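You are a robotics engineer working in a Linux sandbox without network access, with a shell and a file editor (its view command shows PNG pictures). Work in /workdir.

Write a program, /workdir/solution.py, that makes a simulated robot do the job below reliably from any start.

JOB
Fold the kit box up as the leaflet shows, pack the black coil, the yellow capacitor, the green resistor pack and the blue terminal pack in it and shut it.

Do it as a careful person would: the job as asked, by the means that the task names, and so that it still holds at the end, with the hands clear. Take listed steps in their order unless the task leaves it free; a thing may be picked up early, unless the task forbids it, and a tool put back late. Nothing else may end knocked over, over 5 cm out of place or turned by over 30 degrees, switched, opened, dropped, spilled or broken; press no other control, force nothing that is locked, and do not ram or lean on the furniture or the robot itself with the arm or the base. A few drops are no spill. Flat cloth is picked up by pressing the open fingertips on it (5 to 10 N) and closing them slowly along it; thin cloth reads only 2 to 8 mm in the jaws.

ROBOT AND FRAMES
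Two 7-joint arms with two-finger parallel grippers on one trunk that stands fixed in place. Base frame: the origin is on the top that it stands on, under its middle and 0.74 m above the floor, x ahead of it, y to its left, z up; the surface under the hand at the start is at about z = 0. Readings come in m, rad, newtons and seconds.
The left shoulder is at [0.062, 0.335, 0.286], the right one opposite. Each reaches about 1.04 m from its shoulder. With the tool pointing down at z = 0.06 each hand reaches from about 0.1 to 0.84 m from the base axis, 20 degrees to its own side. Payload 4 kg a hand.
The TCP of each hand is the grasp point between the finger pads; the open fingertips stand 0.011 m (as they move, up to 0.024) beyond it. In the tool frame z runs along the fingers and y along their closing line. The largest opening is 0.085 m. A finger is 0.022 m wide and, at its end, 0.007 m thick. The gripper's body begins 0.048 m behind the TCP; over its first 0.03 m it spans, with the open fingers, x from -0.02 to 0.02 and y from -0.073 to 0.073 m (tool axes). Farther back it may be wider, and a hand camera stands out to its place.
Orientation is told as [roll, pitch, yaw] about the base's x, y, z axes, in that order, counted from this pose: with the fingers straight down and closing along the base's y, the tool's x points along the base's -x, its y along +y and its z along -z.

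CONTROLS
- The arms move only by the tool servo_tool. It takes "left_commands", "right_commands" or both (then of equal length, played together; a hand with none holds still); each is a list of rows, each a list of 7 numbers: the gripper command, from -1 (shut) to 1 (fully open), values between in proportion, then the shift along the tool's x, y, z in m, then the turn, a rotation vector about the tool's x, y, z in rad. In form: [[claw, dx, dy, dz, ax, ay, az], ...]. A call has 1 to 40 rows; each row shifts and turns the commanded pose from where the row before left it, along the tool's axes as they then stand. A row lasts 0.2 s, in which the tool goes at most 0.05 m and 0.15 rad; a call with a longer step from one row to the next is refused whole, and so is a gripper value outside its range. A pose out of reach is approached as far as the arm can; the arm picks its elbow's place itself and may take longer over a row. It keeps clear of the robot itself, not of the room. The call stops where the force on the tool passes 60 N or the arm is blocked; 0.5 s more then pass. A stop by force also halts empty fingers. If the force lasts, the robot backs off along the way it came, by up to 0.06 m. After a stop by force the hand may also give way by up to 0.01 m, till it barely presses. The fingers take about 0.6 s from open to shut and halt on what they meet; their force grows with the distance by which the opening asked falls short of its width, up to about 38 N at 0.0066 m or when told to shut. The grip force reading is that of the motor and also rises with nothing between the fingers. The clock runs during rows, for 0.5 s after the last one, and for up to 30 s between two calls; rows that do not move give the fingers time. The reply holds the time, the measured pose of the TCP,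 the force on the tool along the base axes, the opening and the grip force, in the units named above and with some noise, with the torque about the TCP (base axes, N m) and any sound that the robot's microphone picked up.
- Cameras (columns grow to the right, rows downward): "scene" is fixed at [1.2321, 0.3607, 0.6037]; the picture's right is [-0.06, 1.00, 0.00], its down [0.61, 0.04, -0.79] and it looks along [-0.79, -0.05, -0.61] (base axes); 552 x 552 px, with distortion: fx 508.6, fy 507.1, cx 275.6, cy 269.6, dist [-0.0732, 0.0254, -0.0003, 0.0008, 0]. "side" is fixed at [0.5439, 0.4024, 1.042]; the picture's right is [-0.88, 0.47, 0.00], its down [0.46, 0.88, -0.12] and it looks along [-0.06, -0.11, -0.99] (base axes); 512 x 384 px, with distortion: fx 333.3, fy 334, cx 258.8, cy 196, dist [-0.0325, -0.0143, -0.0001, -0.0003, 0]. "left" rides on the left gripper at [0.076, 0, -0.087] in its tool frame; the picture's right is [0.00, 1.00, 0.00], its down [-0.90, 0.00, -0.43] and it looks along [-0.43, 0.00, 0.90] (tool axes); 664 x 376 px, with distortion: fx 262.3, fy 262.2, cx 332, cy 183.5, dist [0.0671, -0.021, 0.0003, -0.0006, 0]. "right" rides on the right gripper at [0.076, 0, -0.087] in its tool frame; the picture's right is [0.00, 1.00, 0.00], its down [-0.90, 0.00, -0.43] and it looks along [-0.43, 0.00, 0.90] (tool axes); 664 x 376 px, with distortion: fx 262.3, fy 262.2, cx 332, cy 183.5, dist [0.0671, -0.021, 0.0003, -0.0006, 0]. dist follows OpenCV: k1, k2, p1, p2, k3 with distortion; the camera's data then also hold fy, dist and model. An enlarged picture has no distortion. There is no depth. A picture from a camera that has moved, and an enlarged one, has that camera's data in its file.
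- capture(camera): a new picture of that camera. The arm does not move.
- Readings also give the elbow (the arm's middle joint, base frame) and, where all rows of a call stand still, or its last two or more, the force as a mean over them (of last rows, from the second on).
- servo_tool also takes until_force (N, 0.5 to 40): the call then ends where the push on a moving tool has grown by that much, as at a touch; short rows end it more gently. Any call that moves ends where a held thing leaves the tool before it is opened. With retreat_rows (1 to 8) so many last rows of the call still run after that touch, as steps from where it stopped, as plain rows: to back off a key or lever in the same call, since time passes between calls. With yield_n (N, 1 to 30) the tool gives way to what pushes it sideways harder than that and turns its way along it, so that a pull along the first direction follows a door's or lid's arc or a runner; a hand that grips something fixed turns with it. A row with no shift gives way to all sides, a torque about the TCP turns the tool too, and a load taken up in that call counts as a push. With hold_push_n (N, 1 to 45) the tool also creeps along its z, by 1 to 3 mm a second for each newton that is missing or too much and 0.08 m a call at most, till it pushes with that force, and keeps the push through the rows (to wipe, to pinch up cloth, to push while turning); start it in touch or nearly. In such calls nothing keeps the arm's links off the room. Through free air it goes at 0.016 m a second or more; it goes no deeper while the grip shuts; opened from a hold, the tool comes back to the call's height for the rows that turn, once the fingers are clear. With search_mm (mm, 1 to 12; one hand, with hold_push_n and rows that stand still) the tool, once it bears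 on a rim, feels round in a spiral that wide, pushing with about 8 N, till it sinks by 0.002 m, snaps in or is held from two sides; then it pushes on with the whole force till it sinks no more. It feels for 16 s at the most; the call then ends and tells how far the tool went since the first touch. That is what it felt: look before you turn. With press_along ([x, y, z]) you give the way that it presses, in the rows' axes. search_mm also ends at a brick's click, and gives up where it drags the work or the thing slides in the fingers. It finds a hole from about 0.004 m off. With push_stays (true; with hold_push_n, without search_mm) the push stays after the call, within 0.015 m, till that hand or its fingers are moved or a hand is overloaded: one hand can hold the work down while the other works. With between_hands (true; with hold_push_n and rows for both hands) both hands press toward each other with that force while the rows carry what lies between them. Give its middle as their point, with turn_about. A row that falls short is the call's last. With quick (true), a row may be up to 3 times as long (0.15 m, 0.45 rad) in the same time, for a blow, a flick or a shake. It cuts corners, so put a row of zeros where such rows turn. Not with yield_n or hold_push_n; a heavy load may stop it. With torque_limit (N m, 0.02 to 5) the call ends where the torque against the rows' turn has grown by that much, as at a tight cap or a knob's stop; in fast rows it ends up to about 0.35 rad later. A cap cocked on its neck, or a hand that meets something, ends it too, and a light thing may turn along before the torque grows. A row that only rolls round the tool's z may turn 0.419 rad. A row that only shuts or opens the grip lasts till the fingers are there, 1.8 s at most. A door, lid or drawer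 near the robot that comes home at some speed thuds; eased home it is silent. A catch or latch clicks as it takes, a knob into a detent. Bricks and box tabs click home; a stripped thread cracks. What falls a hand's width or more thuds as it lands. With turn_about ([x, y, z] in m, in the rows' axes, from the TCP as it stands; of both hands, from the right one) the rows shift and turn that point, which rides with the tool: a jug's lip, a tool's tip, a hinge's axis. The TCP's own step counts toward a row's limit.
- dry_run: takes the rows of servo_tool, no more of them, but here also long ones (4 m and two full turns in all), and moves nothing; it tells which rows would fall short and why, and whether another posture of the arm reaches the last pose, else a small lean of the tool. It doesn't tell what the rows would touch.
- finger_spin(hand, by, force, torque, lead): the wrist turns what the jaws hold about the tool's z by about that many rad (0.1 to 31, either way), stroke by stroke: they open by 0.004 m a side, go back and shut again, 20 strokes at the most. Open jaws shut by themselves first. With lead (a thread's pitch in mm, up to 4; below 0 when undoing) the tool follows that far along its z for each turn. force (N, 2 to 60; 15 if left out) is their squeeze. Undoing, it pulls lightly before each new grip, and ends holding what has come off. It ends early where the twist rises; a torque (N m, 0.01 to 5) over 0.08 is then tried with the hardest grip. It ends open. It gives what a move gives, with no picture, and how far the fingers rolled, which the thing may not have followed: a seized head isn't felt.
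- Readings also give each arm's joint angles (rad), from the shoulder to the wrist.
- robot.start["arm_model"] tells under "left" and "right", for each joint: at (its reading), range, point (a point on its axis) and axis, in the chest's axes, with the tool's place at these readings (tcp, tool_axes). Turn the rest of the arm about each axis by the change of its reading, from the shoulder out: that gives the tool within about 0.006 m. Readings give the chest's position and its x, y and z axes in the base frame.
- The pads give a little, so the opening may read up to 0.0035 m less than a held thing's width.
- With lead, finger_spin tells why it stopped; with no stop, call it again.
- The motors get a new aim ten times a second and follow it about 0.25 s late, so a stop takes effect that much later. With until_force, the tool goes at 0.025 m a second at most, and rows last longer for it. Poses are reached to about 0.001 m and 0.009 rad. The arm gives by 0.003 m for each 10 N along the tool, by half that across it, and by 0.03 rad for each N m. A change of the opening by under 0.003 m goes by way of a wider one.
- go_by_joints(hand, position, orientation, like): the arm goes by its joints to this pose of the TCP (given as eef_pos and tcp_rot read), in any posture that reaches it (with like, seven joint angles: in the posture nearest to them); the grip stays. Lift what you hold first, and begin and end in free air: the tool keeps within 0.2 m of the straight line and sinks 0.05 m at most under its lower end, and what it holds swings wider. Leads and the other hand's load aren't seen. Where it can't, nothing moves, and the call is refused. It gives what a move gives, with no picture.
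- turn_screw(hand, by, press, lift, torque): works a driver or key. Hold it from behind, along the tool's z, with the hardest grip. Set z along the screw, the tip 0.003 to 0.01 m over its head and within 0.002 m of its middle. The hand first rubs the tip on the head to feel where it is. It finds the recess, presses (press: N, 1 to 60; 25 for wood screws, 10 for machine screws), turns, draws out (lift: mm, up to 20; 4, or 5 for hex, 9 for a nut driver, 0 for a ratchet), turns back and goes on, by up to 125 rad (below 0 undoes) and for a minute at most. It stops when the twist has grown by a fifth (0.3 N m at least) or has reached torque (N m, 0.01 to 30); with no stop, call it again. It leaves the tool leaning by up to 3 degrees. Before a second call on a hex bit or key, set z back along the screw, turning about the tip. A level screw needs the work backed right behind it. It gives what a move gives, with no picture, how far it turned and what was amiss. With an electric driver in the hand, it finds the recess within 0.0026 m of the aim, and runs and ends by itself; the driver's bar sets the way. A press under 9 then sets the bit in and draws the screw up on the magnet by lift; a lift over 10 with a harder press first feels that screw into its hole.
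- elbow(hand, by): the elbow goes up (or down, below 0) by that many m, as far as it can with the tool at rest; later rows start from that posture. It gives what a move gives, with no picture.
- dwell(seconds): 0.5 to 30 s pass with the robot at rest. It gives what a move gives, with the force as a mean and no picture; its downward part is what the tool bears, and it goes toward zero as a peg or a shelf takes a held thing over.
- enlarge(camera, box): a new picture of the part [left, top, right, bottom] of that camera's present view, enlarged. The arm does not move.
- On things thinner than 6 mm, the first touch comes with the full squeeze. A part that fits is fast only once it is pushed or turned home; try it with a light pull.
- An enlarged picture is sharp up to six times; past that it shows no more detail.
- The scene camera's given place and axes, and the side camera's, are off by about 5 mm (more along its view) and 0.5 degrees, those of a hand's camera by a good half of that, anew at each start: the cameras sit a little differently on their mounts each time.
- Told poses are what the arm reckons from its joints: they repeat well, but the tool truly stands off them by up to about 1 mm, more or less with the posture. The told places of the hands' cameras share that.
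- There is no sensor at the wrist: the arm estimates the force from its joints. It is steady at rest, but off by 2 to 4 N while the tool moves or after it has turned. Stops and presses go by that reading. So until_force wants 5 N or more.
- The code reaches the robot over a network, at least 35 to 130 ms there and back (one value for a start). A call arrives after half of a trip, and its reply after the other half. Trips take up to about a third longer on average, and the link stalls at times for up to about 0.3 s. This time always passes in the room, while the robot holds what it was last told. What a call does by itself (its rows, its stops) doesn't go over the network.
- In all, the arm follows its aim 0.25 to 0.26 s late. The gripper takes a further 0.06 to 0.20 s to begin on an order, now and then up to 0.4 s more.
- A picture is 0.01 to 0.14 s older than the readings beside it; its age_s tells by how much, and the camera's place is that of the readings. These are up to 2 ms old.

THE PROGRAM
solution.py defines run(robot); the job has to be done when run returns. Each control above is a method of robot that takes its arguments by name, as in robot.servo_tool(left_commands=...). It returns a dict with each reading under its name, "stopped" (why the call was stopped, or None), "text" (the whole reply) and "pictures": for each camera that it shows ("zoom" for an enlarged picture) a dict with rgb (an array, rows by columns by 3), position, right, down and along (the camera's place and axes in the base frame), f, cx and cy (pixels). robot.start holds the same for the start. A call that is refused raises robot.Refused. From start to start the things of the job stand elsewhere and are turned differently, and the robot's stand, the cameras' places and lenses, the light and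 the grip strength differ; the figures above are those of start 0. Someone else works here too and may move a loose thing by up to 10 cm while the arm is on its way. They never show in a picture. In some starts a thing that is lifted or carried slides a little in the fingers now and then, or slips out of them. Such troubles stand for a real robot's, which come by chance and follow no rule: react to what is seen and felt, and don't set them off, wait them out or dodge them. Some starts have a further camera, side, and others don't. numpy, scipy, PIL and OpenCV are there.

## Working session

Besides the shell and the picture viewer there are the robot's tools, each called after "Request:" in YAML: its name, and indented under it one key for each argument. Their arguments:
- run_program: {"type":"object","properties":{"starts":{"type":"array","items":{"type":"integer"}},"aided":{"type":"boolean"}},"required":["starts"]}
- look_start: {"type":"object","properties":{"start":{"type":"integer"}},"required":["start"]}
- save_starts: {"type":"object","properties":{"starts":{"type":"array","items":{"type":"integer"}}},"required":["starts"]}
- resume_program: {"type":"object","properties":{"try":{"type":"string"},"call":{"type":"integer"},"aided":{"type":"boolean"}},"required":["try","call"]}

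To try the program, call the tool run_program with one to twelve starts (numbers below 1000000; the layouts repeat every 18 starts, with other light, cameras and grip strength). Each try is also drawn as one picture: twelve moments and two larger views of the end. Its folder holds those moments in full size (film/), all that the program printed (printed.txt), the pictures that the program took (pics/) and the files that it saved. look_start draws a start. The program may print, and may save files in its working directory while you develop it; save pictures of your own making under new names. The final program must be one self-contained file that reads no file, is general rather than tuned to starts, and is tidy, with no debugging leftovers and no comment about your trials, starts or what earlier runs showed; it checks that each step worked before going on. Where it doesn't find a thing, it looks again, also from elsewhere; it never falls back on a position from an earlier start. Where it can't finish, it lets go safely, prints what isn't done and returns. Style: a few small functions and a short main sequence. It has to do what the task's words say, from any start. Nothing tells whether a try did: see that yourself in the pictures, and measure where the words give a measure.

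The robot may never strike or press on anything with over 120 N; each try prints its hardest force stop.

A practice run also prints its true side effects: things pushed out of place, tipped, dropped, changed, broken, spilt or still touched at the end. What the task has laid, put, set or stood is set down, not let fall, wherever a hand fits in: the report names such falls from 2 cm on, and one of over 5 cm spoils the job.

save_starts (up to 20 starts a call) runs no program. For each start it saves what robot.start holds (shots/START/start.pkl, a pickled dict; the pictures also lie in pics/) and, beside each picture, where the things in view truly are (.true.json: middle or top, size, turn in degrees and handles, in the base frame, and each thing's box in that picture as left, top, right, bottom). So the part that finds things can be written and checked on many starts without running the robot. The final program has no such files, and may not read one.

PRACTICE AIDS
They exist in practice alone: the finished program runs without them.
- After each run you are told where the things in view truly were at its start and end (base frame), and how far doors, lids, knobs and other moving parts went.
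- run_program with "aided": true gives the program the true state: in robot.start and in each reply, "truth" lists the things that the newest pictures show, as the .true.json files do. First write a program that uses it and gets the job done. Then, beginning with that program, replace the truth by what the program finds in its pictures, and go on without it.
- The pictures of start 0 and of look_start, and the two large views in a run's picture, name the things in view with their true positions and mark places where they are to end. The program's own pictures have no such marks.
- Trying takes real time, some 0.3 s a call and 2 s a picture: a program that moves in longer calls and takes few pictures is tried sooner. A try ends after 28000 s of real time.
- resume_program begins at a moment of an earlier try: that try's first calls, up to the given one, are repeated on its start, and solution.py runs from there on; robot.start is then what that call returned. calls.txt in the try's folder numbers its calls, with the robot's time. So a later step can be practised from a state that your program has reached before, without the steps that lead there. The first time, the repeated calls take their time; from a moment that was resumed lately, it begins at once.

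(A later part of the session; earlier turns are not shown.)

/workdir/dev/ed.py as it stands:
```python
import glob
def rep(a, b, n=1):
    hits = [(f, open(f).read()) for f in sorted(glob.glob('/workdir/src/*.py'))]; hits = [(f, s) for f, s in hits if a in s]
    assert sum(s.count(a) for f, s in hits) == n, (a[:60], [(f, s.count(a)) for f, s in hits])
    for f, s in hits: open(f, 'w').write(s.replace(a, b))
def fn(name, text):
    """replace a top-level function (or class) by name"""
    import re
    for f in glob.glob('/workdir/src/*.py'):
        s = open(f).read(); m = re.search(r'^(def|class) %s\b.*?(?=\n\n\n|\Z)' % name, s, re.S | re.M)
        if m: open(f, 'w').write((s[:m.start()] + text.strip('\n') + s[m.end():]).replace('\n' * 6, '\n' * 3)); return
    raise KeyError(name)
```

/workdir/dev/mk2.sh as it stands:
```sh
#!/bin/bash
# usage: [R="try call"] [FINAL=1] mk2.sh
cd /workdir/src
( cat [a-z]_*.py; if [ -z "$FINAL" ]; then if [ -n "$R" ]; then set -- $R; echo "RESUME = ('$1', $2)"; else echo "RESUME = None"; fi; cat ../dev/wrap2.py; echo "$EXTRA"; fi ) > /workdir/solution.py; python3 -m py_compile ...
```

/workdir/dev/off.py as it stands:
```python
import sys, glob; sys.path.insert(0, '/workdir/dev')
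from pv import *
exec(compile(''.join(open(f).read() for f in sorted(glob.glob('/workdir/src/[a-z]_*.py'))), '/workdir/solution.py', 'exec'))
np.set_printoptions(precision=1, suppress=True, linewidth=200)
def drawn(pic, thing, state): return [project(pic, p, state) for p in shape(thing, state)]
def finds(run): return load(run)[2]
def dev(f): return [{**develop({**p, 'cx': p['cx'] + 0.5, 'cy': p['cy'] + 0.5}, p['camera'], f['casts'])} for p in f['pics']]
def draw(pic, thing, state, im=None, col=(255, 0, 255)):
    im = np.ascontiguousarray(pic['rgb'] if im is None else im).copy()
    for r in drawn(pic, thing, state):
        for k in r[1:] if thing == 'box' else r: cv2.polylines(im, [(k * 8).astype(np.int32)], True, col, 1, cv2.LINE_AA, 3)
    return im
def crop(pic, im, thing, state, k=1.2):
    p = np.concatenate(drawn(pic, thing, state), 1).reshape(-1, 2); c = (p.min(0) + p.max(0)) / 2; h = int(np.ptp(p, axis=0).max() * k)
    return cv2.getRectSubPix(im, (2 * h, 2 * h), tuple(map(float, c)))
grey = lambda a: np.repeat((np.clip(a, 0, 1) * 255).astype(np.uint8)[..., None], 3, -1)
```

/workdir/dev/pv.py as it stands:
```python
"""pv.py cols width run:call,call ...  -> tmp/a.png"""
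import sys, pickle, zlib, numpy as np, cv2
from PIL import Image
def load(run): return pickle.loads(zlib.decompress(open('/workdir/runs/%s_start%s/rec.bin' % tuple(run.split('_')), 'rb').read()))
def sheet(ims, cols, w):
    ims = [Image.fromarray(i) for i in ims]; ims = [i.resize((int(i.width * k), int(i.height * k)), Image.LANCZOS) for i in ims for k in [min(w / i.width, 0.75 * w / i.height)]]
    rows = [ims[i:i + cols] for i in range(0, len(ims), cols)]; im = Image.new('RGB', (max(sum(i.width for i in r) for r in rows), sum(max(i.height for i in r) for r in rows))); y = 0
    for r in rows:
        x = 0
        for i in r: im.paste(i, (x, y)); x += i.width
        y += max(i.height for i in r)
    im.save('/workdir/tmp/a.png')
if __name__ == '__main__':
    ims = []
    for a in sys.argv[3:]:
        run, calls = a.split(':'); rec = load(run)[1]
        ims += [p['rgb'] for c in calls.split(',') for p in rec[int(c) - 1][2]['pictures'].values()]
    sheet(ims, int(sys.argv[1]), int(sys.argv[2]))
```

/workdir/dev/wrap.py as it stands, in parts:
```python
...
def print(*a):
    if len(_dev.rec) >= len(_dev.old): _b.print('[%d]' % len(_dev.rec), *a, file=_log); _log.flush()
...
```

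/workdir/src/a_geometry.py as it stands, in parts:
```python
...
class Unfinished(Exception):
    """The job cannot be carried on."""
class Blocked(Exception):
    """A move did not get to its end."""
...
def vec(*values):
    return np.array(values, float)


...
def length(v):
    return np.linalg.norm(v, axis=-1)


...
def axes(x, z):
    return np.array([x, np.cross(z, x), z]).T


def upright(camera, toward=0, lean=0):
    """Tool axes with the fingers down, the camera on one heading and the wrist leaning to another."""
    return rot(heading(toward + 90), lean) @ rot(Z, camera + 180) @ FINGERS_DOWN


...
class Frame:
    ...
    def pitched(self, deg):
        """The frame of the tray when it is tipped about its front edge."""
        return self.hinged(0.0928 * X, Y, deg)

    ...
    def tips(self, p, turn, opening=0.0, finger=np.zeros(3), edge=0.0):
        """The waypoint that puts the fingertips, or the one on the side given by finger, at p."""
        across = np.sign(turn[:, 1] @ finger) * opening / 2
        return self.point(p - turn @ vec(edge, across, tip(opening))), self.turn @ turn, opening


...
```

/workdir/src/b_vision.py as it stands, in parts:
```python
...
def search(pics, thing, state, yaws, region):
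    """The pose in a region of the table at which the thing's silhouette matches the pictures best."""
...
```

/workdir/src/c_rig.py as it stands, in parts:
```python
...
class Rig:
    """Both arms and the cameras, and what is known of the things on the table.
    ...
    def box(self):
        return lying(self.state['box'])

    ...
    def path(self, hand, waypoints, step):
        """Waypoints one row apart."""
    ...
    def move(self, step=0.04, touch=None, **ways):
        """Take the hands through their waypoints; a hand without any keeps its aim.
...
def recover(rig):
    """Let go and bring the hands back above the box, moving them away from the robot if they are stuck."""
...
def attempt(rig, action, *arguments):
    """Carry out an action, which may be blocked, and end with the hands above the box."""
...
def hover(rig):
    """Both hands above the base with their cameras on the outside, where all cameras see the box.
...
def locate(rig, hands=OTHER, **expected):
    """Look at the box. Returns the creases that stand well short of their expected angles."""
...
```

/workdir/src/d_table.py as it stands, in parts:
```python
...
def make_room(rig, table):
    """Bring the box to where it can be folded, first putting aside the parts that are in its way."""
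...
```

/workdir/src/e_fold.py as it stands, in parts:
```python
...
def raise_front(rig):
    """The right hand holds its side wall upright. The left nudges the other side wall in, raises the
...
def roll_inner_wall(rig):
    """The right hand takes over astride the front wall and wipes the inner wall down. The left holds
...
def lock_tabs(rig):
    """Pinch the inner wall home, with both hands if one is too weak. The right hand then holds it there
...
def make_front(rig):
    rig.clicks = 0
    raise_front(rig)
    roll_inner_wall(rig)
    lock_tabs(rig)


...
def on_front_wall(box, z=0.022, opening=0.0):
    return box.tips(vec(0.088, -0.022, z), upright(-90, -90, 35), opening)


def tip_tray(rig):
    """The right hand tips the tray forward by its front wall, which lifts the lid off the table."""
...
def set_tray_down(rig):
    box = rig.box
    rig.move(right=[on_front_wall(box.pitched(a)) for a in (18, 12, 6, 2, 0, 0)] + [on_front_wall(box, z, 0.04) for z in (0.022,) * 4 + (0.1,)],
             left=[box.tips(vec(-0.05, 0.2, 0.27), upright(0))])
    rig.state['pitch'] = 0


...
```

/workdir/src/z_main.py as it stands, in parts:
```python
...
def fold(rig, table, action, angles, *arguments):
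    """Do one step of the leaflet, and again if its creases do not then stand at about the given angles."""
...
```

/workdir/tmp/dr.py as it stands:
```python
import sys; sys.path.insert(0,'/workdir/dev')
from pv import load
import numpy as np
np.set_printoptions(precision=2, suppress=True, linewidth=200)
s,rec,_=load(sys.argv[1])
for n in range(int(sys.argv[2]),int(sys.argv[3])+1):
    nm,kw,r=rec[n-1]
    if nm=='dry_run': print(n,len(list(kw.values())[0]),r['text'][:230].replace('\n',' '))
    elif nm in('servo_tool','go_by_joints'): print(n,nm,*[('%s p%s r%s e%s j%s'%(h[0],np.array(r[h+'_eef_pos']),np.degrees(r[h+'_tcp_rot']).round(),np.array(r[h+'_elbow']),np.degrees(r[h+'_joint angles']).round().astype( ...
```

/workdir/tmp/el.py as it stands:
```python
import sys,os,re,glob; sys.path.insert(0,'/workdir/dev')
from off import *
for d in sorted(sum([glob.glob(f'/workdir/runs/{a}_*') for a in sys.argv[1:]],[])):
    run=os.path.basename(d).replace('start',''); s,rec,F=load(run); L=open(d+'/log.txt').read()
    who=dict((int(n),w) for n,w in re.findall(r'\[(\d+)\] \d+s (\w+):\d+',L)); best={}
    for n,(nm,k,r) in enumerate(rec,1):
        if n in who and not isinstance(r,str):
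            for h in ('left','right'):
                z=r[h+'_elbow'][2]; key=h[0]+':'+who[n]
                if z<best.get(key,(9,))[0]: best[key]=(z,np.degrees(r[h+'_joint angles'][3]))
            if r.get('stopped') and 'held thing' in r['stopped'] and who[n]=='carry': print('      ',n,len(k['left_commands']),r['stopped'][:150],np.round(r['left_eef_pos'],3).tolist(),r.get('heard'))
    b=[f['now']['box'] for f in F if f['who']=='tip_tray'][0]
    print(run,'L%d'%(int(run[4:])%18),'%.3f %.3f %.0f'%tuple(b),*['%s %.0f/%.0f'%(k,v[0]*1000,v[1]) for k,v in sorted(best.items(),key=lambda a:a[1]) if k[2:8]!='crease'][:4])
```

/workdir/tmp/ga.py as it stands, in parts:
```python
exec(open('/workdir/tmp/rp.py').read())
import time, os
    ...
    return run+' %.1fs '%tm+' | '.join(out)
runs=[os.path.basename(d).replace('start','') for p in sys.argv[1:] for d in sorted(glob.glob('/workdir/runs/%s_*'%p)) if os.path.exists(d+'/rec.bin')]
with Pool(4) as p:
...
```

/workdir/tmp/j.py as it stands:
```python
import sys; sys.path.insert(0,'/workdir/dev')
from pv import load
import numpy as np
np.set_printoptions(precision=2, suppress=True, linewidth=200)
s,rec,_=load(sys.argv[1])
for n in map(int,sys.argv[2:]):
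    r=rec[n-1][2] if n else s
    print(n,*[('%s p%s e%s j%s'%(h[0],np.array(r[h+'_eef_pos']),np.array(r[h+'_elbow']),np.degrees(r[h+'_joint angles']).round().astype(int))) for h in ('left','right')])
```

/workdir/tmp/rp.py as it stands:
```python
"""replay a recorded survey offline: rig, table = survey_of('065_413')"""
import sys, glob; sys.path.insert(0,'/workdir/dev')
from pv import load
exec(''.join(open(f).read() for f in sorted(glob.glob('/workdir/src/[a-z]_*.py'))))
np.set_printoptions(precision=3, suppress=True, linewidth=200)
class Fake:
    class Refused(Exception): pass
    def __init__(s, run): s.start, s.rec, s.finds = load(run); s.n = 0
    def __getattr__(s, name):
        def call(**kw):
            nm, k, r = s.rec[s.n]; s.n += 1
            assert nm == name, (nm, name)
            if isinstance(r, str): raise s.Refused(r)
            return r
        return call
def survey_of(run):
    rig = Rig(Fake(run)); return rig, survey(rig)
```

```bash
cd /workdir; python3 dev/sum.py 067; python3 tmp/el.py 067; tail -32 runs/067_start446/log.txt | cut -c1-300
```

```text
067_414 L0 bla(-40,39,14) yel(39,-39,14) gre(-32,-31,12) blu(32,35,14) 88 92 88 88 88 82 98
    F 29@pinned:2[97] 29@hook:3[101] 29@hook:8[102] | slides 1 carries 7 looks 1 pinned 4 wall 5 tips 1 shuts 1
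067_417 L3 bla(-39,39,14) yel(39,-39,14) gre(-34,-32,12) blu(34,36,14) 90 90 88 88 90 82 97
    F 31@pinned:2[64] 31@hook:3[68] 30@hook:8[69] | slides 1 carries 7 looks 2 pinned 4 wall 5 tips 1 shuts 1
067_423 L9 bla(-38,37,14) yel(39,-41,14) gre(-33,-32,12) blu(34,35,14) 88 92 88 88 88 81 98
    F 29@bend_side:3[83] 28@hook:8[82] 28@bend_ears:8[106] | slides 1 carries 6 looks 1 pinned 4 wall 5 tips 1 shuts 1
067_424 L10 bla(-37,39,14) yel(43,-42,14) gre(-32,-34,12) blu(37,33,14) 88 92 88 88 87 82 97
    F 33@bend_ears:8[130] 32@hook:8[105] 32@hook:3[104] | slides 3 carries 7 looks 1 pinned 4 wall 12 tips 1 shuts 1
067_431 L17 bla(-39,39,14) yel(39,-39,14) gre(-35,-33,12) blu(34,34,14) 88 91 88 88 88 82 98
    F 32@bend_side:3[84] 32@hook:8[83] 32@hook:3[82] | slides 1 carries 7 looks 1 pinned 4 wall 5 tips 1 shuts 1
067_435 L3 bla(-40,40,14) yel(39,-38,14) gre(-34,-31,12) blu(33,35,14) 88 91 88 88 89 81 98
    F 28@pinned:2[64] 27@bend_side:3[70] 26@bend_ears:8[94] | slides 1 carries 5 looks 1 pinned 4 wall 5 tips 1 shuts 1
      [231] 400s set_down:3 L44 F0,2,3 R85 F1,0,0 STOP stopped in row 2 (left hand): the force on the tool changed by as much as was asked; the c | blue(498,229,14 y42 t1)
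067_446 L14 bla(87,-303,11) yel(-73,-359,11) gre(270,-322,9) blu(-109,-284,11) 30 16 50 50 43 84 96
    F 37@bend_ears:8[85] 37@pinned:2[81] 37@bend_ears:8[86] | slides 1 carries 1 looks 3 pinned 5 wall 5 tips 1 shuts 0
      [153] 337s set_tray_down:2 L0 F-2,0,-1 R10 F6,-1,1 right hand out of reach,:row 5 (row 5: joint 4 at its end (1 is at the shoulder); short by 0.003 m and 0.035 rad) | box(307,17,5 y-37 t2) back=34
      [163]    see box [7 28 9 29 3; 26 21 31 11 15] err 0.8 2.1 0.1 back 39/30 flap 0/43 lw 0/50 ls 92/89 lfe 85/90 rw 0/50 rbe 81/85 pitch 24/0 LOST
      [167]    see box [5 34 31; 9 8 20] err 0.8 2.1 0.1 ls 92/89 lfe 85/90 rbe 81/85 pitch 24/0 LOST
      [168]    see box [11; 24] err 0.8 2.1 0.1 ls 92/89 lfe 85/90 rbe 81/85 pitch 24/0 LOST
067_449 L17 bla(-37,37,14) yel(41,-40,14) gre(-35,-30,12) blu(35,35,14) 88 92 88 88 87 83 96
    F 29@bend_side:3[94] 28@hook:8[93] 27@hook:3[92] | slides 2 carries 7 looks 1 pinned 4 wall 8 tips 1 shuts 1
067_414 L0 0.470 0.209 -4 l:take 378/34 l:tip_tray 410/94 r:tip_tray 417/47 r:wall 430/43
       158 12 stopped in row 7 (left hand): the held thing left the tool; the commanded pose is now the measured one [0.636, 0.296, 0.081] None
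067_417 L3 0.456 0.189 -4 l:take 406/35 l:set_down 419/45 l:tip_tray 420/100 l:carry 435/44
067_423 L9 0.458 0.203 0 l:take 399/29 r:tip_tray 406/42 l:tip_tray 414/103 l:set_down 434/40
067_424 L10 0.458 0.165 -6 l:tip_tray 372/100 l:take 404/43 r:slide 424/37 l:set_down 446/45
067_431 L17 0.463 0.217 -1 l:take 320/34 l:set_down 397/30 r:tip_tray 404/41 l:carry 412/29
067_435 L3 0.467 0.194 -4 l:take 389/30 l:set_down 408/41 l:tip_tray 411/98 l:carry 422/39
067_446 L14 0.310 0.017 -37 r:tip_tray 264/134 r:set_tray_down 326/145 l:tip_tray 376/98 r:rise 442/140
067_449 L17 0.469 0.228 -5 l:take 308/31 l:set_down 385/79 l:carry 407/79 l:tip_tray 413/90
[129] 270s hover:11 L85 F-0,2,-2 R85 F2,-1,0 | 
[132]    see box [76 89 89] err 3.3 -0.7 0.0 ls 92/89 lfe 86/90 rbe 81/84 
[133]    see black [0; 45] err -1.2 1.5 -0.0 LOST
[133]    see yello [50; 50] err -3.1 -1.4 12.1 
[133]    see green [85] err -1.4 0.6 -0.2 
[133]    see blue [80] err -0.4 1.0 -0.9 
[134] 277s tip_tray:3 L60 F-2,2,-3 R10 F6,-2,1 | 
[135] 280s tip_tray:5 L60 F-6,2,-4 R10 F6,-2,1 | box(309,19,39 y-37 t23)
[138]    see box [48 27 60; 49 30 57] err 1.6 -2.2 -0.3 lfe 85/90 rbe 81/84 
[139] 283s crease_back:8 L3 F-5,2,-4 R10 F5,-1,1 | back=-8
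[140] 286s crease_back:10 L3 F-6,4,0 R10 F7,-2,1 | lid=43 back=0
[141] 289s crease_back:10 L3 F-6,8,4 R10 F8,-7,1 | lid=24 lbe=90
[142] 294s crease_back:11 L50 F-4,2,-1 R10 F4,-2,1 | lbe=85
[145]    see box [78 95 73] err 0.1 0.3 -0.0 back 39/0 lid 14/24 ls 92/89 lfe 85/90 rbe 81/85 
[146] 296s crease_wings_and_flap:9 L50 F-6,1,-2 R10 F4,-1,0 | 
[147] 304s crease_wings_and_flap:12 L3 F-3,3,-2 R10 F6,-2,2 | lid=15
[148] 311s crease_wings_and_flap:14 L25 F-1,1,-2 R10 F6,-1,0 | rw=50
[149] 317s crease_wings_and_flap:12 L3 F-2,1,-1 R10 F8,-3,1 | 
[150] 324s crease_wings_and_flap:14 L25 F0,2,-2 R10 F6,-1,1 | lw=50
[151] 329s crease_wings_and_flap:17 L3 F-4,1,-2 R10 F6,-3,1 | 
[152] 336s crease_wings_and_flap:18 L25 F-3,1,-1 R10 F6,-2,1 | flap=43
[153] 337s set_tray_down:2 L0 F-2,0,-1 R10 F6,-1,1 right hand out of reach,:row 5 (row 5: joint 4 at its end (1 is at the shoulder); short by 0.003 m and 0.035 rad) | box(307,17,5 y-37 t2) back=34
[154] 340s rise:3 L60 F-2,1,1 R60 F6,-2,0 | back=30
[155] 342s rise:3 L76 F-2,0,1 R76 F6,-2,0 | 
[156] 350s look_round:6 L76 F-3,-1,-0 R76 F1,-1,0 | 
[157] 354s look_round:6 L76 F-3,0,-2 R76 F2,-0,-0 | 
[160] 359s look_round:8 L85 F-3,1,-2 R85 F3,-0,0 | 
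[163]    see box [7 28 9 29 3; 26 21 31 11 15] err 0.8 2.1 0.1 back 39/30 flap 0/43 lw 0/50 ls 92/89 lfe 85/90 rw 0/50 rbe 81/85 pitch 24/0 LOST
[164] 361s hover:11 L85 F-2,2,-1 R85 F2,-1,1 | 
[167]    see box [5 34 31; 9 8 20] err 0.8 2.1 0.1 ls 92/89 lfe 85/90 rbe 81/85 pitch 24/0 LOST
[168]    see box [11; 24] err 0.8 2.1 0.1 ls 92/89 lfe 85/90 rbe 81/85 pitch 24/0 LOST
[169] 364s rise:3 L85 F-2,1,-1 R85 F1,0,0 | 
```

```bash
cd /workdir/src; PYTHONPATH=../dev python3 - <<'E'
from ed import *
fn('on_front_wall', '''def on_front_wall(rig, pitch=0, z=0.022, opening=0.0):
    """The right hand astride the front wall, leaning the more toward its shoulder the farther it has to reach."""
    lean = np.interp(length(rig.box.origin - rig.shoulder['right']), (0.52, 0.72), (18, 35))
    return rig.box.pitched(pitch).tips(vec(0.088, -0.022, z), upright(-90, -90, lean), opening)
''')
fn('tip_tray', '''def tip_tray(rig):
    """The right hand tips the tray forward by its front wall, which lifts the lid off the table."""
    rig.move(right=[on_front_wall(rig, 0, z, 0.04) for z in (0.07, 0.07, 0.022)] + [on_front_wall(rig)] * 5,
             left=[rig.box.tips(vec(-0.05, 0.2, 0.2), upright(0, 90, 30), 0.06)])
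    rig.move(right=[on_front_wall(rig, pitch) for pitch in (4, 9, 15, 21, 24)],
             left=[rig.box.pitched(24).tips(vec(-0.21, 0.18, -0.005), axes(X, -Y), 0.06)])
    locate(rig, pitch=24)
    if rig.state['pitch'] < 15:
        raise Blocked('the tray did not tip')
''')
fn('set_tray_down', '''def set_tray_down(rig):
    rig.state['pitch'] = 0
    rig.move(right=[on_front_wall(rig, pitch) for pitch in (18, 12, 6, 2, 0, 0)]
             + [on_front_wall(rig, 0, z, 0.04) for z in (0.022, 0.022, 0.022, 0.022, 0.1)],
             left=[rig.box.tips(vec(-0.05, 0.2, 0.27), upright(0))])
''')
E
cd ..; grep -n "see box\|bend_ears\|bend_side" runs/067_start446/log.txt | sed -n 6,26p | cut -c1-200; python3 tmp/j.py 067_446 129 134 135 152 153
```

```text
45:[53]    see box [79 87 86] err 2.0 -1.0 -0.2  
51:[58]    see box [77 66 43] err 2.2 -0.5 0.0  
54:[61] 127s bend_side:3 L0 F-2,-0,-1 R53 F-1,-6,34 | ls=75 lfe=-13 lbe=-13
57:[66]    see box [79 81 81] err 2.1 -1.0 -0.2  
63:[71]    see box [78 49 60] err 1.9 -1.3 -0.2 lfe -16/-13 
66:[74] 146s bend_side:3 L52 F-4,4,31 R0 F4,-0,1 | rs=75 rfe=-16 rbe=-16
69:[79]    see box [81 84 78] err 2.6 -0.6 0.2  
75:[84]    see box [80 66 48] err 2.7 -0.4 0.3  
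76:[85] 160s bend_ears:8 L0 F-0,1,-1 R53 F1,-6,37 | lbe=84 ls=68
77:[86] 166s bend_ears:8 L0 F-2,0,-2 R53 F0,-7,36 | lfe=83
83:[94]    see box [81 84 79] err 2.9 -0.7 -0.1  
90:[100]    see box [83 52 61] err 2.3 -1.1 -0.0 lbe 82/84 
91:[101] 195s bend_ears:8 L53 F-4,3,29 R0 F5,-2,5 | rbe=85
92:[102] 202s bend_ears:8 L53 F-4,3,29 R0 F6,-3,4 | rfe=84 rs=69
96:[108]    see box [80 81 88] err 2.9 -1.0 -0.1 rfe 87/84 
103:[114]    see box [81 38 57] err 3.2 -1.4 -0.1 ls 66/75 rfe 89/84 rbe 82/85 
119:[132]    see box [76 89 89] err 3.3 -0.7 0.0 ls 92/89 lfe 86/90 rbe 81/84 
126:[138]    see box [48 27 60; 49 30 57] err 1.6 -2.2 -0.3 lfe 85/90 rbe 81/84 
131:[145]    see box [78 95 73] err 0.1 0.3 -0.0 back 39/0 lid 14/24 ls 92/89 lfe 85/90 rbe 81/85 
145:[163]    see box [7 28 9 29 3; 26 21 31 11 15] err 0.8 2.1 0.1 back 39/30 flap 0/43 lw 0/50 ls 92/89 lfe 85/90 rw 0/50 rbe 81/85 pitch 24/0 LOST
147:[167]    see box [5 34 31; 9 8 20] err 0.8 2.1 0.1 ls 92/89 lfe 85/90 rbe 81/85 pitch 24/0 LOST
129 l p[0.36 0.14 0.21] e[0.16 0.3  0.69] j[  19   14  -16  110    4   56 -117] r p[ 0.32 -0.1   0.21] e[ 0.12 -0.27  0.7 ] j[  50   12   10  112   -2   56 -139]
134 l p[0.39 0.22 0.22] e[0.24 0.47 0.64] j[-35  34 -50 101  -3  69  25] r p[ 0.36 -0.06  0.04] e[ 0.47 -0.43  0.33] j[-13  85 -86 145 -54 -78 -84]
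135 l p[0.28 0.29 0.12] e[0.32 0.65 0.38] j[-50  78 -34  98 -10  90  33] r p[ 0.37 -0.07  0.04] e[ 0.39 -0.58  0.26] j[-36  94 -87 134 -72 -51 -58]
152 l p[0.32 0.23 0.33] e[0.29 0.48 0.6 ] j[-31  42 -31  94 -28 106 -73] r p[ 0.37 -0.07  0.04] e[ 0.39 -0.58  0.27] j[-36  94 -87 134 -72 -50 -58]
153 l p[0.34 0.22 0.32] e[0.31 0.44 0.6 ] j[-22  41 -41  81 -11 109 -54] r p[ 0.36 -0.06  0.04] e[ 0.46 -0.45  0.33] j[-15  85 -85 145 -54 -76 -84]
```

```bash
cd /workdir; sed -i 's/(0.52, 0.72), (18, 35))/(0.5, 0.72), (12, 35))/' src/e_fold.py; R="067_start446 133" dev/mk2.sh
```

```text
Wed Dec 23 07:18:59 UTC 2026
```

Request:
resume_program:
  try: "067_start446"
  call: 133
  aided: true

```text
start 446: the program ran to its end; ended at 627 s after 217 calls; force stops 0; side effects: none; picture: runs/068_start446/film.png
truly, at the start (base frame, m): kit box middle [0.225, 0.102, 0.002], turned -4.0 degrees; black coil middle [0.195, -0.278, 0.011], turned 140.0 degrees; kit box inside top [0.225, 0.104, 0.003], turned -4.0 degrees; yellow capacitor middle [0.032, -0.225, 0.011], turned -174.0 degrees; green resistor pack middle [0.287, -0.277, 0.009], turned -53.0 degrees; blue terminal pack middle [0.049, -0.144, 0.011], turned -24.0 degrees; kit box right front ear middle [0.329, -0.023, 0.002], turned to -0.0 degrees (shut 90.0, open 0.0); kit box right side middle [0.337, 0.094, 0.002], turned to 0.0 degrees (shut 90.0, open 0.0); kit box wall top middle [0.215, -0.044, 0.002], turned to -0.0 degrees (shut 90.0, open 0.0); kit box front wall middle [0.217, -0.015, 0.002], turned to -0.0 degrees (shut 90.0, open 0.0); kit box inner wall middle [0.213, -0.072, 0.002], turned to 0.0 degrees (shut 90.0, open 0.0); kit box right back ear middle [0.344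, 0.211, 0.002], turned to 0.0 degrees (shut 90.0, open 0.0); kit box left front ear middle [0.105, -0.008, 0.002], turned to -0.0 degrees (shut 90.0, open 0.0); kit box back wall middle [0.233, 0.219, 0.002], turned to -0.0 degrees (shut 90.0, open 0.0); kit box left side middle [0.113, 0.109, 0.002], turned to 0.0 degrees (shut 90.0, open 0.0)
truly, at the end (base frame, m): kit box middle [0.313, 0.02, 0.002], turned 54.0 degrees; black coil middle [0.307, 0.075, 0.014], turned 40.0 degrees; kit box inside top [0.312, 0.021, 0.003], turned 54.0 degrees; yellow capacitor middle [0.324, -0.036, 0.014], turned 99.0 degrees; green resistor pack middle [0.268, 0.012, 0.012], turned 8.0 degrees; blue terminal pack middle [0.363, 0.026, 0.014], turned 9.0 degrees; kit box wall top middle [0.385, -0.031, 0.053], turned to 83.6 degrees (shut 90.0, open 0.0); kit box right lid wing middle [0.359, 0.09, 0.033], turned to 87.8 degrees (shut 90.0, open 0.0); kit box left front ear middle [0.352, -0.078, 0.027], turned to 89.6 degrees (shut 90.0, open 0.0); kit box right side middle [0.364, 0.091, 0.027], turned to 89.2 degrees (shut 90.0, open 0.0); kit box left lid wing middle [0.262, -0.045, 0.033], turned to 87.8 degrees (shut 90.0, open 0.0); kit box left side middle [0.263, -0.05, 0.027], turned to 89.2 degrees (shut 90.0, open 0.0); kit box lid middle [0.308, 0.024, 0.052], turned to 92.1 degrees (shut 90.0, open 0.0); kit box lid flap middle [0.379, -0.026, 0.031], turned to 87.7 degrees (shut 90.0, open 0.0); kit box right back ear middle [0.275, 0.119, 0.027], turned to 89.6 degrees (shut 90.0, open 0.0); kit box inner wall middle [0.382, -0.029, 0.028], turned to 95.5 degrees (shut 90.0, open 0.0)
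truly, parts that move: kit box right front ear turns from 90 (shut) to 0 (open) degrees: -0 at the start, -13.3 to 112.2 on the way, 89.6 at the end; kit box right side turns from 90 (shut) to 0 (open) degrees: 0 at the start, -0.1 to 90.2 on the way, 89.2 at the end; kit box wall top turns from 90 (shut) to 0 (open) degrees: -0 at the start, -0 to 96.7 on the way, 83.6 at the end; kit box front wall turns from 90 (shut) to 0 (open) degrees: -0 at the start, -0.1 to 91.2 on the way, 89.5 at the end; kit box inner wall turns from 90 (shut) to 0 (open) degrees: 0 at the start, 0 to 108.1 on the way, 95.5 at the end; kit box right back ear turns from 90 (shut) to 0 (open) degrees: 0 at the start, -13.3 to 90.1 on the way, 89.6 at the end; kit box left front ear turns from 90 (shut) to 0 (open) degrees: -0 at the start, -15.9 to 108.7 on the way, 89.6 at the end; kit box back wall turns from 90 (shut) to 0 (open) degrees: -0 at the start, -5.9 to 90.5 on the way, 87.9 at the end
```

```bash
cd /workdir; python3 tmp/el.py 068; cat > tmp/brk.py <<'E'
_go, _cnt = Rig.go, {}
def go(self, hand, waypoints, touch=None):
    who = _sys._getframe(1).f_code.co_name
    r = _go(self, hand, waypoints, touch)
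    _cnt[who] = _cnt.get(who, 0) + 1
    if (who, _cnt[who]) in BREAKS: raise Blocked('forced in ' + who)
    return r
Rig.go = go
E
R="067_start446 133" EXTRA="BREAKS = [('crease_wings_and_flap', 4)]
$(cat tmp/brk.py)
_re = Rig.reaches
def reaches(self, hand, w):
    if len(_dev.rec) > 133 and w[-1][0][0] < 0.12 and not _cnt.get('x'): return False
    return _re(self, hand, w)
Rig.reaches = reaches
_rc = recover
def recover(rig):
    if rig.aim['left'][0][1] < -0.15: _cnt['x'] = 1
    _rc(rig)
" dev/mk2.sh
```

```text
068_446 L14 0.310 0.021 -36 l:take 264/85 l:set_down 269/66 l:carry 286/65 l:rise 366/60
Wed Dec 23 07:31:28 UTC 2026
```

Request:
resume_program:
  try: "067_start446"
  call: 133
  aided: true

```text
start 446: the program ran to its end; ended at 742 s after 271 calls; force stops 0; side effects: none; picture: runs/069_start446/film.png
truly, at the start (base frame, m): kit box middle [0.225, 0.102, 0.002], turned -4.0 degrees; black coil middle [0.195, -0.278, 0.011], turned 140.0 degrees; kit box inside top [0.225, 0.104, 0.003], turned -4.0 degrees; yellow capacitor middle [0.032, -0.225, 0.011], turned -174.0 degrees; green resistor pack middle [0.287, -0.277, 0.009], turned -53.0 degrees; blue terminal pack middle [0.049, -0.144, 0.011], turned -24.0 degrees; kit box right front ear middle [0.329, -0.023, 0.002], turned to -0.0 degrees (shut 90.0, open 0.0); kit box right side middle [0.337, 0.094, 0.002], turned to 0.0 degrees (shut 90.0, open 0.0); kit box wall top middle [0.215, -0.044, 0.002], turned to -0.0 degrees (shut 90.0, open 0.0); kit box front wall middle [0.217, -0.015, 0.002], turned to -0.0 degrees (shut 90.0, open 0.0); kit box inner wall middle [0.213, -0.072, 0.002], turned to 0.0 degrees (shut 90.0, open 0.0); kit box right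 back ear middle [0.344, 0.211, 0.002], turned to 0.0 degrees (shut 90.0, open 0.0); kit box left front ear middle [0.105, -0.008, 0.002], turned to -0.0 degrees (shut 90.0, open 0.0); kit box back wall middle [0.233, 0.219, 0.002], turned to -0.0 degrees (shut 90.0, open 0.0); kit box left side middle [0.113, 0.109, 0.002], turned to 0.0 degrees (shut 90.0, open 0.0)
truly, at the end (base frame, m): kit box middle [0.317, 0.017, 0.002], turned 53.0 degrees; black coil middle [0.312, 0.071, 0.014], turned 51.0 degrees; yellow capacitor middle [0.325, -0.04, 0.014], turned 97.0 degrees; green resistor pack middle [0.271, 0.01, 0.012], turned 7.0 degrees; blue terminal pack middle [0.365, 0.021, 0.014], turned 7.0 degrees; kit box wall top middle [0.387, -0.037, 0.053], turned to 83.5 degrees (shut 90.0, open 0.0); kit box right lid wing middle [0.364, 0.084, 0.032], turned to 87.8 degrees (shut 90.0, open 0.0); kit box left front ear middle [0.352, -0.083, 0.027], turned to 89.6 degrees (shut 90.0, open 0.0); kit box right side middle [0.369, 0.086, 0.027], turned to 89.2 degrees (shut 90.0, open 0.0); kit box left lid wing middle [0.264, -0.047, 0.032], turned to 87.8 degrees (shut 90.0, open 0.0); kit box left side middle [0.264, -0.052, 0.027], turned to 89.2 degrees (shut 90.0, open 0.0); kit box lid middle [0.312, 0.021, 0.052], turned to 91.9 degrees (shut 90.0, open 0.0); kit box right back ear middle [0.282, 0.117, 0.027], turned to 89.7 degrees (shut 90.0, open 0.0); kit box lid flap middle [0.381, -0.032, 0.031], turned to 88.0 degrees (shut 90.0, open 0.0); kit box inner wall middle [0.384, -0.035, 0.028], turned to 95.6 degrees (shut 90.0, open 0.0); kit box front wall middle [0.39, -0.039, 0.027], turned to 89.5 degrees (shut 90.0, open 0.0)
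truly, parts that move: kit box right front ear turns from 90 (shut) to 0 (open) degrees: -0 at the start, -0 to 89.6 on the way, 89.6 at the end; kit box right side turns from 90 (shut) to 0 (open) degrees: 0 at the start, 0 to 89.2 on the way, 89.2 at the end; kit box wall top turns from 90 (shut) to 0 (open) degrees: -0 at the start, -0 to 84.1 on the way, 83.5 at the end; kit box front wall turns from 90 (shut) to 0 (open) degrees: -0 at the start, -0 to 89.7 on the way, 89.5 at the end; kit box inner wall turns from 90 (shut) to 0 (open) degrees: 0 at the start, 0 to 97.1 on the way, 95.6 at the end; kit box right back ear turns from 90 (shut) to 0 (open) degrees: 0 at the start, 0 to 90.1 on the way, 89.7 at the end; kit box left front ear turns from 90 (shut) to 0 (open) degrees: -0 at the start, -0 to 89.6 on the way, 89.6 at the end; kit box back wall turns from 90 (shut) to 0 (open) degrees: -0 at the start, -5.8 to 90.5 on the way, 88.4 at the end
crease_lid was broken off: forced in crease_wings_and_flap
pack was broken off: the left hand cannot reach
```

```bash
cd /workdir; python3 dev/sum.py 069; grep -v "see [gyb][rel]" runs/069_start446/log.txt | sed -n 8,42p | cut -c1-190; python3 tmp/dr.py 068_446 133 350 | grep -v "fall short\|in reach" | awk '{print}' | python3 -c "
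import sys,re
for l in sys.stdin:
    m=re.search(r'l p\[(.*?)\] r\[(.*?)\] e\[(.*?)\]',l)
    if float(m.group(3).split()[2])<0.33: print(l[:130])
"
```

```text
069_446 L14 bla(-36,40,14) yel(40,-40,14) gre(-32,-33,12) blu(35,32,14) 88 92 88 88 88 84 96
    F 10@crease_back:10[174] 9@crease_back:10[141] 8@tuck_wings:14[390] | slides 0 carries 7 looks 2 pinned 0 wall 0 tips 0 shuts 1
      [242] 507s take:18 L54 F-0,-1,1 R85 F0,0,0 left hand out of reach, :row 2 (row 2: the arm would meet the robot's body; short by 0.037 m and 0.0 rad) | 
      [243] 509s rise:3 L69 F0,-1,1 R85 F-0,1,-0 STOP stopped in row 7 (left hand): the arm was blocked (arm near the other arm); the commanded  | 
[145]    see box [74 89 87] err 0.8 1.0 0.2 back 41/90 ls 92/89 lfe 86/90 
[146] 304s crease_wings_and_flap:9 L50 F-6,2,-2 R10 F3,-1,2 | 
[147] 311s crease_wings_and_flap:12 L3 F-2,1,-2 R10 F5,-1,1 | 
[148] 318s crease_wings_and_flap:14 L25 F-2,1,-1 R10 F4,-3,1 | rw=50
[149] 324s crease_wings_and_flap:12 L3 F-2,2,-1 R10 F4,-1,1 | box(309,21,39 y-37 t24)
[150] 326s crease_lid:6 L40 F-1,0,-1 R10 F3,-2,2 | 
[151] 329s set_tray_down:2 L0 F-3,1,-1 R40 F4,-2,1 | box(310,21,2 y-37 t0) back=31
[152] 332s rise:3 L60 F-3,0,-1 R60 F3,-0,2 | 
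[153] 334s rise:3 L76 F-2,1,-1 R75 F4,-1,2 | 
[154] 342s look_round:6 L76 F-2,0,0 R75 F1,0,0 | 
[155] 346s look_round:6 L76 F-1,2,-0 R75 F1,0,0 | 
[158] 351s look_round:8 L85 F-0,1,-2 R85 F2,-1,1 | 
[161]    see box [71 56 65 42 48] err 3.0 0.9 -0.8 back 41/31 ls 92/89 lfe 86/90 rw 0/50 
[162] 353s hover:11 L85 F-2,2,-2 R85 F2,-0,1 | 
[165]    see box [53 77 88] err 2.4 -0.3 -0.5 flap 42/-1 lw 52/-0 ls 91/89 lfe 86/90 
[167] 358s tip_tray:2 L60 F-3,0,-0 R10 F4,-0,1 | 
[168] 360s tip_tray:4 L60 F-4,4,-4 R10 F5,-1,1 | box(312,21,39 y-37 t24)
[171]    see box [80 79 90] err 1.6 -0.3 -0.3 ls 92/89 lfe 86/90 rw 48/50 
[172] 364s crease_back:8 L3 F-5,2,-3 R10 F4,-1,1 | lid=10
[173] 367s crease_back:10 L3 F-4,2,1 R10 F2,-1,1 | box(313,19,36 y-37 t22) lid=35 back=10
[174] 371s crease_back:10 L3 F-7,7,2 R10 F6,-5,0 | box(314,19,39 y-37 t24) lid=24 lbe=90 back=90
[175] 375s crease_back:11 L50 F-5,2,-2 R10 F4,-2,3 | lbe=85 lid=13
[178]    see box [77 86 91] err 2.5 -0.8 -0.1 back 40/90 ls 92/89 lfe 87/90 
[179] 377s crease_wings_and_flap:9 L50 F-5,0,-2 R10 F4,-2,2 | 
[180] 385s crease_wings_and_flap:12 L3 F-5,1,-0 R10 F6,1,1 | box(313,22,39 y-38 t24) rw=26
[181] 392s crease_wings_and_flap:14 L25 F-2,-2,-1 R10 F5,-2,1 | rw=52
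[182] 398s crease_wings_and_flap:12 L3 F-3,2,-2 R10 F5,-2,3 | 
[183] 405s crease_wings_and_flap:14 L25 F-2,2,-2 R10 F3,-0,1 | lw=51
[184] 409s crease_wings_and_flap:17 L3 F-5,1,-3 R10 F4,0,2 | 
[185] 416s crease_wings_and_flap:18 L25 F-4,1,-2 R10 F4,1,2 | flap=41
[186] 420s set_tray_down:2 L0 F-2,1,-1 R40 F4,0,1 | box(314,21,2 y-37 t0) back=33
[187] 424s hover:11 L85 F-1,1,-2 R85 F2,-0,1 | 
[190]    see box [82 83 90] err 2.2 -0.6 -0.5 lfe 87/90 
[194] 434s take:5 L85 F-2,-0,-1 R71 F5,-2,1 | 
[197] 435s take:17 L85 F-1,0,-1 R71 F6,-1,2 | 
288 servo_tool l p[ 0.08 -0.16  0.1 ] r[  0.  25. -23.] e[0.37 0.05 0.31] j[  44   88 -103   80   65   97   75] r p[ 0.46 -0.38  0
291 servo_tool l p[ 0.08 -0.16  0.09] r[ -0.  25. -24.] e[0.37 0.04 0.3 ] j[  44   89 -102   79   66   97   77] r p[ 0.46 -0.38  0
292 servo_tool l p[ 0.06 -0.15  0.03] r[  0.  25. -24.] e[0.37 0.04 0.26] j[ 45  94 -98  85  70  91  74] r p[ 0.46 -0.38  0.36] r[
293 servo_tool l p[ 0.06 -0.15  0.03] r[ -0.  25. -24.] e[0.37 0.04 0.26] j[ 45  94 -98  85  70  91  74] r p[ 0.46 -0.38  0.36] r[
295 servo_tool l p[ 0.16 -0.2   0.06] r[  0.  25. -21.] e[0.37 0.05 0.29] j[  43   91 -101   65   70  100   89] r p[ 0.46 -0.38  0
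296 servo_tool l p[ 0.16 -0.2   0.03] r[  0.  25. -21.] e[0.38 0.05 0.27] j[ 43  93 -98  66  71  97  89] r p[ 0.46 -0.38  0.36] r[
```

```bash
cd /workdir; cat runs/0[456]*/log.txt | grep -i "heard" | sed -E 's/^\[[0-9]+\] ([0-9]+s )?//; s/ L[0-9]+ F[^ ]+ R[0-9]+ F[^ ]+//; s/\|.*//; s/[0-9.]+ s//g' | cut -c1-90 | sort | uniq -c | sort -rn | head -20
cat > tmp/x.py <<'E'
exec(open('/workdir/tmp/rp.py').read())
import os
for d in sorted(glob.glob('/workdir/runs/05[0-9]_*')+glob.glob('/workdir/runs/06[57]_*')):
    if not os.path.exists(d+'/rec.bin'): continue
    run=os.path.basename(d).replace('start','')
    try: _,_,F=load(run)
    except Exception as e: continue
    o=['%s[%d] %.0f'%(f['who'],f['n'],1000*length((f['now']['box']-f['was']['box'])[:2])) for f in F[2:] if f['thing']=='box' and length((f['now']['box']-f['was']['box'])[:2])>0.013]
    if o: print(run,o)
E
python3 tmp/x.py
```

```text
     47 wall:2 heard:click, click 
      4 over:2 heard:click, click 
      3 wall:2 HELD heard:click, click 
051_201 ['make_room[39] 30']
051_208 ['make_room[52] 128', 'make_room[62] 33']
051_216 ['make_room[39] 15']
051_86 ['make_room[49] 77', 'make_room[58] 46', 'make_room[67] 14']
052_208 ['make_room[52] 79', 'make_room[61] 32', 'make_room[70] 15']
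052_86 ['make_room[49] 72']
054_208 ['make_room[52] 61']
059_370 ['make_room[58] 40']
059_372 ['fold[280] 17']
059_373 ['fold[249] 21']
065_405 ['make_room[88] 20']
067_424 ['make_room[62] 48', 'make_room[72] 14']
```

```bash
cd /workdir/src; PYTHONPATH=../dev python3 - <<'E'
from ed import *
fn('attempt', '''def attempt(rig, action, *arguments):
    """Carry out an action and end with the hands above the box. Returns False if it was broken off."""
    try:
        action(rig, *arguments)
        hover(rig)
        return True
    except Blocked as reason:
        print(f'{action.__name__} was broken off: {reason}')
        recover(rig)
        return False
''')
fn('make_front', '''def make_front(rig):
    if not rig.clicks:
        raise_front(rig)
        roll_inner_wall(rig)
        lock_tabs(rig)
''')
fn('fold', '''def fold(rig, table, action, angles, *arguments):
    """Do one step of the leaflet, and again if it is broken off or its creases stand short of the given angles."""
    for repeat in range(3):
        make_room(rig, table)
        finished = attempt(rig, action, *arguments)
        short = locate(rig, **angles)
        if not short and (finished or repeat):
            return
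    raise Unfinished('these creases are not folded: ' + ', '.join(short))
''')
E
tail -c 200 e_fold.py | cat -A | tail -8; head -3 z_main.py; cat z_main.py | sed -n 1,20p; for n in 120 125 130; do cat [a-z]_*.py | awk -v n=$n 'length>n' | wc -l; done; python3 -m pyflakes --version; python3 -m pycodestyle --version; python3 -m black --version
```

```text
    rig.move(left=[on_flap(91, 0.018, 0.02, 0.075, 5), on_flap(91, 0.04, 0.06, 0.075, 5)], right=[backing(0.01, -0.2), backing(0.06, -0.17)])$
$
$
def shut(rig):$
    tuck_wings(rig)$
    tuck_flap(rig)$
$
$


# ---------------------------------------------------------------- the job


# ---------------------------------------------------------------- the job

def fold(rig, table, action, angles, *arguments):
    """Do one step of the leaflet, and again if it is broken off or its creases stand short of the given angles."""
    for repeat in range(3):
        make_room(rig, table)
        finished = attempt(rig, action, *arguments)
        short = locate(rig, **angles)
        if not short and (finished or repeat):
            return
    raise Unfinished('these creases are not folded: ' + ', '.join(short))


def seen_in_tray(rig):
    """How far from its corner each part lies that is seen in the tray from right above."""
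    rig.move(left=[rig.box.tips(0.2 * Z, upright(0), 0.085)], right=[parked('right')])
    pics = [rig.picture('scene'), rig.picture('left')]
    return {name: length((rig.box.point(corner) - rig.state[name])[:2])
43
19
7
python3.13: No module named pyflakes
python3.13: No module named pycodestyle
python3.13: No module named black
```

```bash
cd /workdir/src; awk 'length>120 {print FILENAME":"FNR":"$0}' [a-z]_*.py | sed 's/_[a-z]*\.py//'
```

```text
a:139:        panels[name + '_side'] = 'base', (0, s * 86.4), s * X, vec((-88, 86.4), (88, 86.4), (88, 138), (-88, 138)) * (1, s)
a:167:        middle = Frame(vec(*state[thing][:2], size(state, thing)[2] / 2), rot(Z, state[thing][2]) @ state[thing, 'tumble'])
b:88:    return {'position': position, 'right': Y, 'down': X, 'along': -Z, 'f': f, 'cx': cx, 'cy': cy, 'size': (CELLS, CELLS)}
b:113:        return sum(map(np.vdot, contrasts, masks)) - 4 * sum(np.sqrt(abs(angles[name] - state[name])) for name in angles)
b:137:    drop = np.nan_to_num(sum(np.sign(k) * sample(colour(pic, thing), line - k * normal[on, None]) for k in (-3, -1, 1, 3)))
b:141:    edge[on] = np.where((drop.max(1) > 0.45) & (best % 40 > 0), (line[range(len(best)), best] * normal[on]).sum(-1), np.nan)
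c:16:                      **dict.fromkeys(['scene', *OTHER], np.zeros(6)), **{(name, 'tumble'): TUMBLES[0] for name in PARTS}}
c:65:            path += [(p + (goal - p) * t, turn @ cv2.Rodrigues(spin * t)[0], opening) for t in np.linspace(0, 1, rows + 1)[1:]]
c:86:        rows = {hand + '_commands': [self.row(hand, waypoint) for waypoint in path[:40]] for hand, path in paths.items()}
c:128:        pic['hidden'] = hidden(pic, np.concatenate([np.linspace(a, b, 10) for arm in joints for a, b in zip(arm, arm[1:])]))
c:192:        return lying((max(x, 0.34), y, np.clip(yaw, -10, 10))).tips(vec(0, SIDE[hand] * 0.12, z), upright(SIDE[hand] * 90), 0.085)
c:261:        missing = [] if find(rig, 'box', pics, slack) and find(rig, 'box', pics + rig.views('box', ()), slack) else ['box']
d:7:CAMERA_ROOM = vec(*[(u, s * v, 0) for s in HAND for u, v in ((-0.17, 0.16), (-0.06, 0.19), (0, 0.19), (0.06, 0.19), (0.17, 0.16))])
d:57:        misfit = lack(self.room('things', placed(poses, low)), 0.015) + lack(self.room('edge', placed(poses, PRESSED)), 0.015)
d:58:        faults = (10 * misfit + lack(self.room('things', placed(poses, CAMERA_ROOM)), 0.02) + lack(poses[:, 2], -4) / 600
d:106:        faults = [strain(rig, table, 'left', left) + strain(rig, table, 'right', right) + lack(left[0][1], right[0][1] - 0.05)
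d:110:    cage = max(([*zip(OTHER, notches[::k], (a, -b))] for notches in NOTCHES for k in HAND for a in (90, -90) for b in (90, -90)),
d:128:    rig.go('left', [at(pose, 0.03, 0) for pose in poses[::3]] + [at(last, z, 0.045) for z in (0.03, 0.03, 0.03, 0.03, 0.09)])
d:177:    fingers = np.min([0.015 + 0.16 * behind - abs(x), waypoint[2] / 2 + 0.011 + 0.3 * behind - abs(y), 0.005 + behind], 0)
d:186:    body = Frame(*waypoint[:2]).point([(0, 0.07, -0.06), (0, -0.07, -0.06), (0.09, 0, -0.09), (0, 0, -0.15), (0, 0, -0.3)])
d:201:    others = np.concatenate([piece.reshape(-1, 3) for thing in ('box', *PARTS) if thing != name for piece in shape(thing, state)])
d:208:        return 3000 * faults + max(lean, -2 * lean) + 400 * width + abs(rig.posture(hand, waypoint)[1]) / 30 + 30 * (hand != usual)
d:211:    grips = sorted(((hand, state[name][2] + turn, lean, long if turn % 180 else wide) for hand in hands for turn in turns
d:213:    return next((grip for grip in grips[:40] if rig.reaches(grip[0], nearing(state[name], *grip[1:], 0.015, (0.13, 0.06, 0)))),
d:218:    """How far a part that is held z above the table sits off the middle of the fingers; zero if it is not seen there."""
d:230:        rig.move(**{hand: nearing(was, *grip, spare(rig, name), (0.13, 0.075)), OTHER[hand]: [parked(OTHER[hand], was)]})
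d:261:    roll = rig.posture(hand, holding(spot, camera, lean, width, 0))[1] - rig.posture(hand, holding(start, *grip[1:], 0))[1]
d:264:        place, held = start + share * (spot - start), (first + share * turn, first_lean + share * (lean - first_lean), width)
d:293:                 key=lambda c: strain(rig, table, hand, holding(spot, c, lean, width, 0)) + abs(wrap(c - first)) / 20000)
e:38:    rig.go(hand, arc(at, crease, radius, (-1, -1, 3, 8, 14, 21, 28, 36, 44, 52, 60)) + arc(at, crease, radius + 0.012, [58])
e:57:        return rig.box.tips(vec(end * (0.088 + 0.038 * c + off * n), s * (0.0905 - 0.038 * n + off * c), z), upright(s * 90))
e:79:    rig.go('left', [nudge(v, 0.035) for v in (0.115, 0.1, 0.088, 0.088, 0.11)] + [nudge(0.11, 0.085), nail(box, 0)(0.2, 0.13)])
e:86:    rig.go('left', [at(u / 1000, z / 1000) for u, z in ((80, 80), (87, 72), (85, 72), (79, 72), (71, 69), (66, 64), (63, 58),
e:87:                                                        (63, 58), (62, 52), (62, 52), (61, 47), (61, 47), (60, 43), (60, 43))])
e:106:                            (98, 26, 34, 0, 0), (99, 22, 34, 0, 0), (95, 17, 30, 0, 0), (95, 12, 30, 0, 0), (96, 6, 30, 0, 0)))
e:168:    for bends in (((0, 15), (0, 30), (0, 45)), ((12, 40), (24, 35), (36, 30), (48, 27), (60, 25), (70, 25), (80, 25), (88, 25), (94, 20))):
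e:170:    rig.go('left', [at(80, 20), at(66, 18), at(52, 16), *[at(41, 15)] * 2, *[at(41, 15, 0.06, 0.05)] * 4, at(41, 15, 0.16, 0.05)])
e:187:        rig.go('left', [lid.tips(vec(-0.39, 0.06, 0), axes(Z, X), 0.06), wing(s, bent, -0.38, 0.06), wing(s, bent, opening=0.06)]
e:193:    rig.go('left', [flap(a) for a in (15, 30, 45, 60, 75, 92, 92, 92, 75, 58, 42)] + [flap(42, opening=0.025)] * 4 + [flap(42, 0.15, 0.025)])
e:260:    rig.move(right=[box.tips(vec(-0.15, -0.15, 0.27), upright(0)), behind(24, 11, 0.14), behind(24, 11)], left=[on_wing(box, 1, 86, 32, 0.1, 0.03)])
e:264:    for bends in (((86, 32, 0.018), (86, 32, 0.009), (86, 32)), ((88, 39), (89, 46), (90, 53), (90, 57), (90, 61), (90, 65), (90, 70))):
e:283:    rig.go('left', [on_flap(81, 0.012, 0, 0.06)] * 3 + [on_flap(81, 0.018, 0, 0.075, tilt) for tilt in (30, 30, 20, 10)])
e:285:    rig.move(left=[on_flap(91, 0.018, 0.02, 0.075, 5), on_flap(91, 0.04, 0.06, 0.075, 5)], right=[backing(0.01, -0.2), backing(0.06, -0.17)])
```

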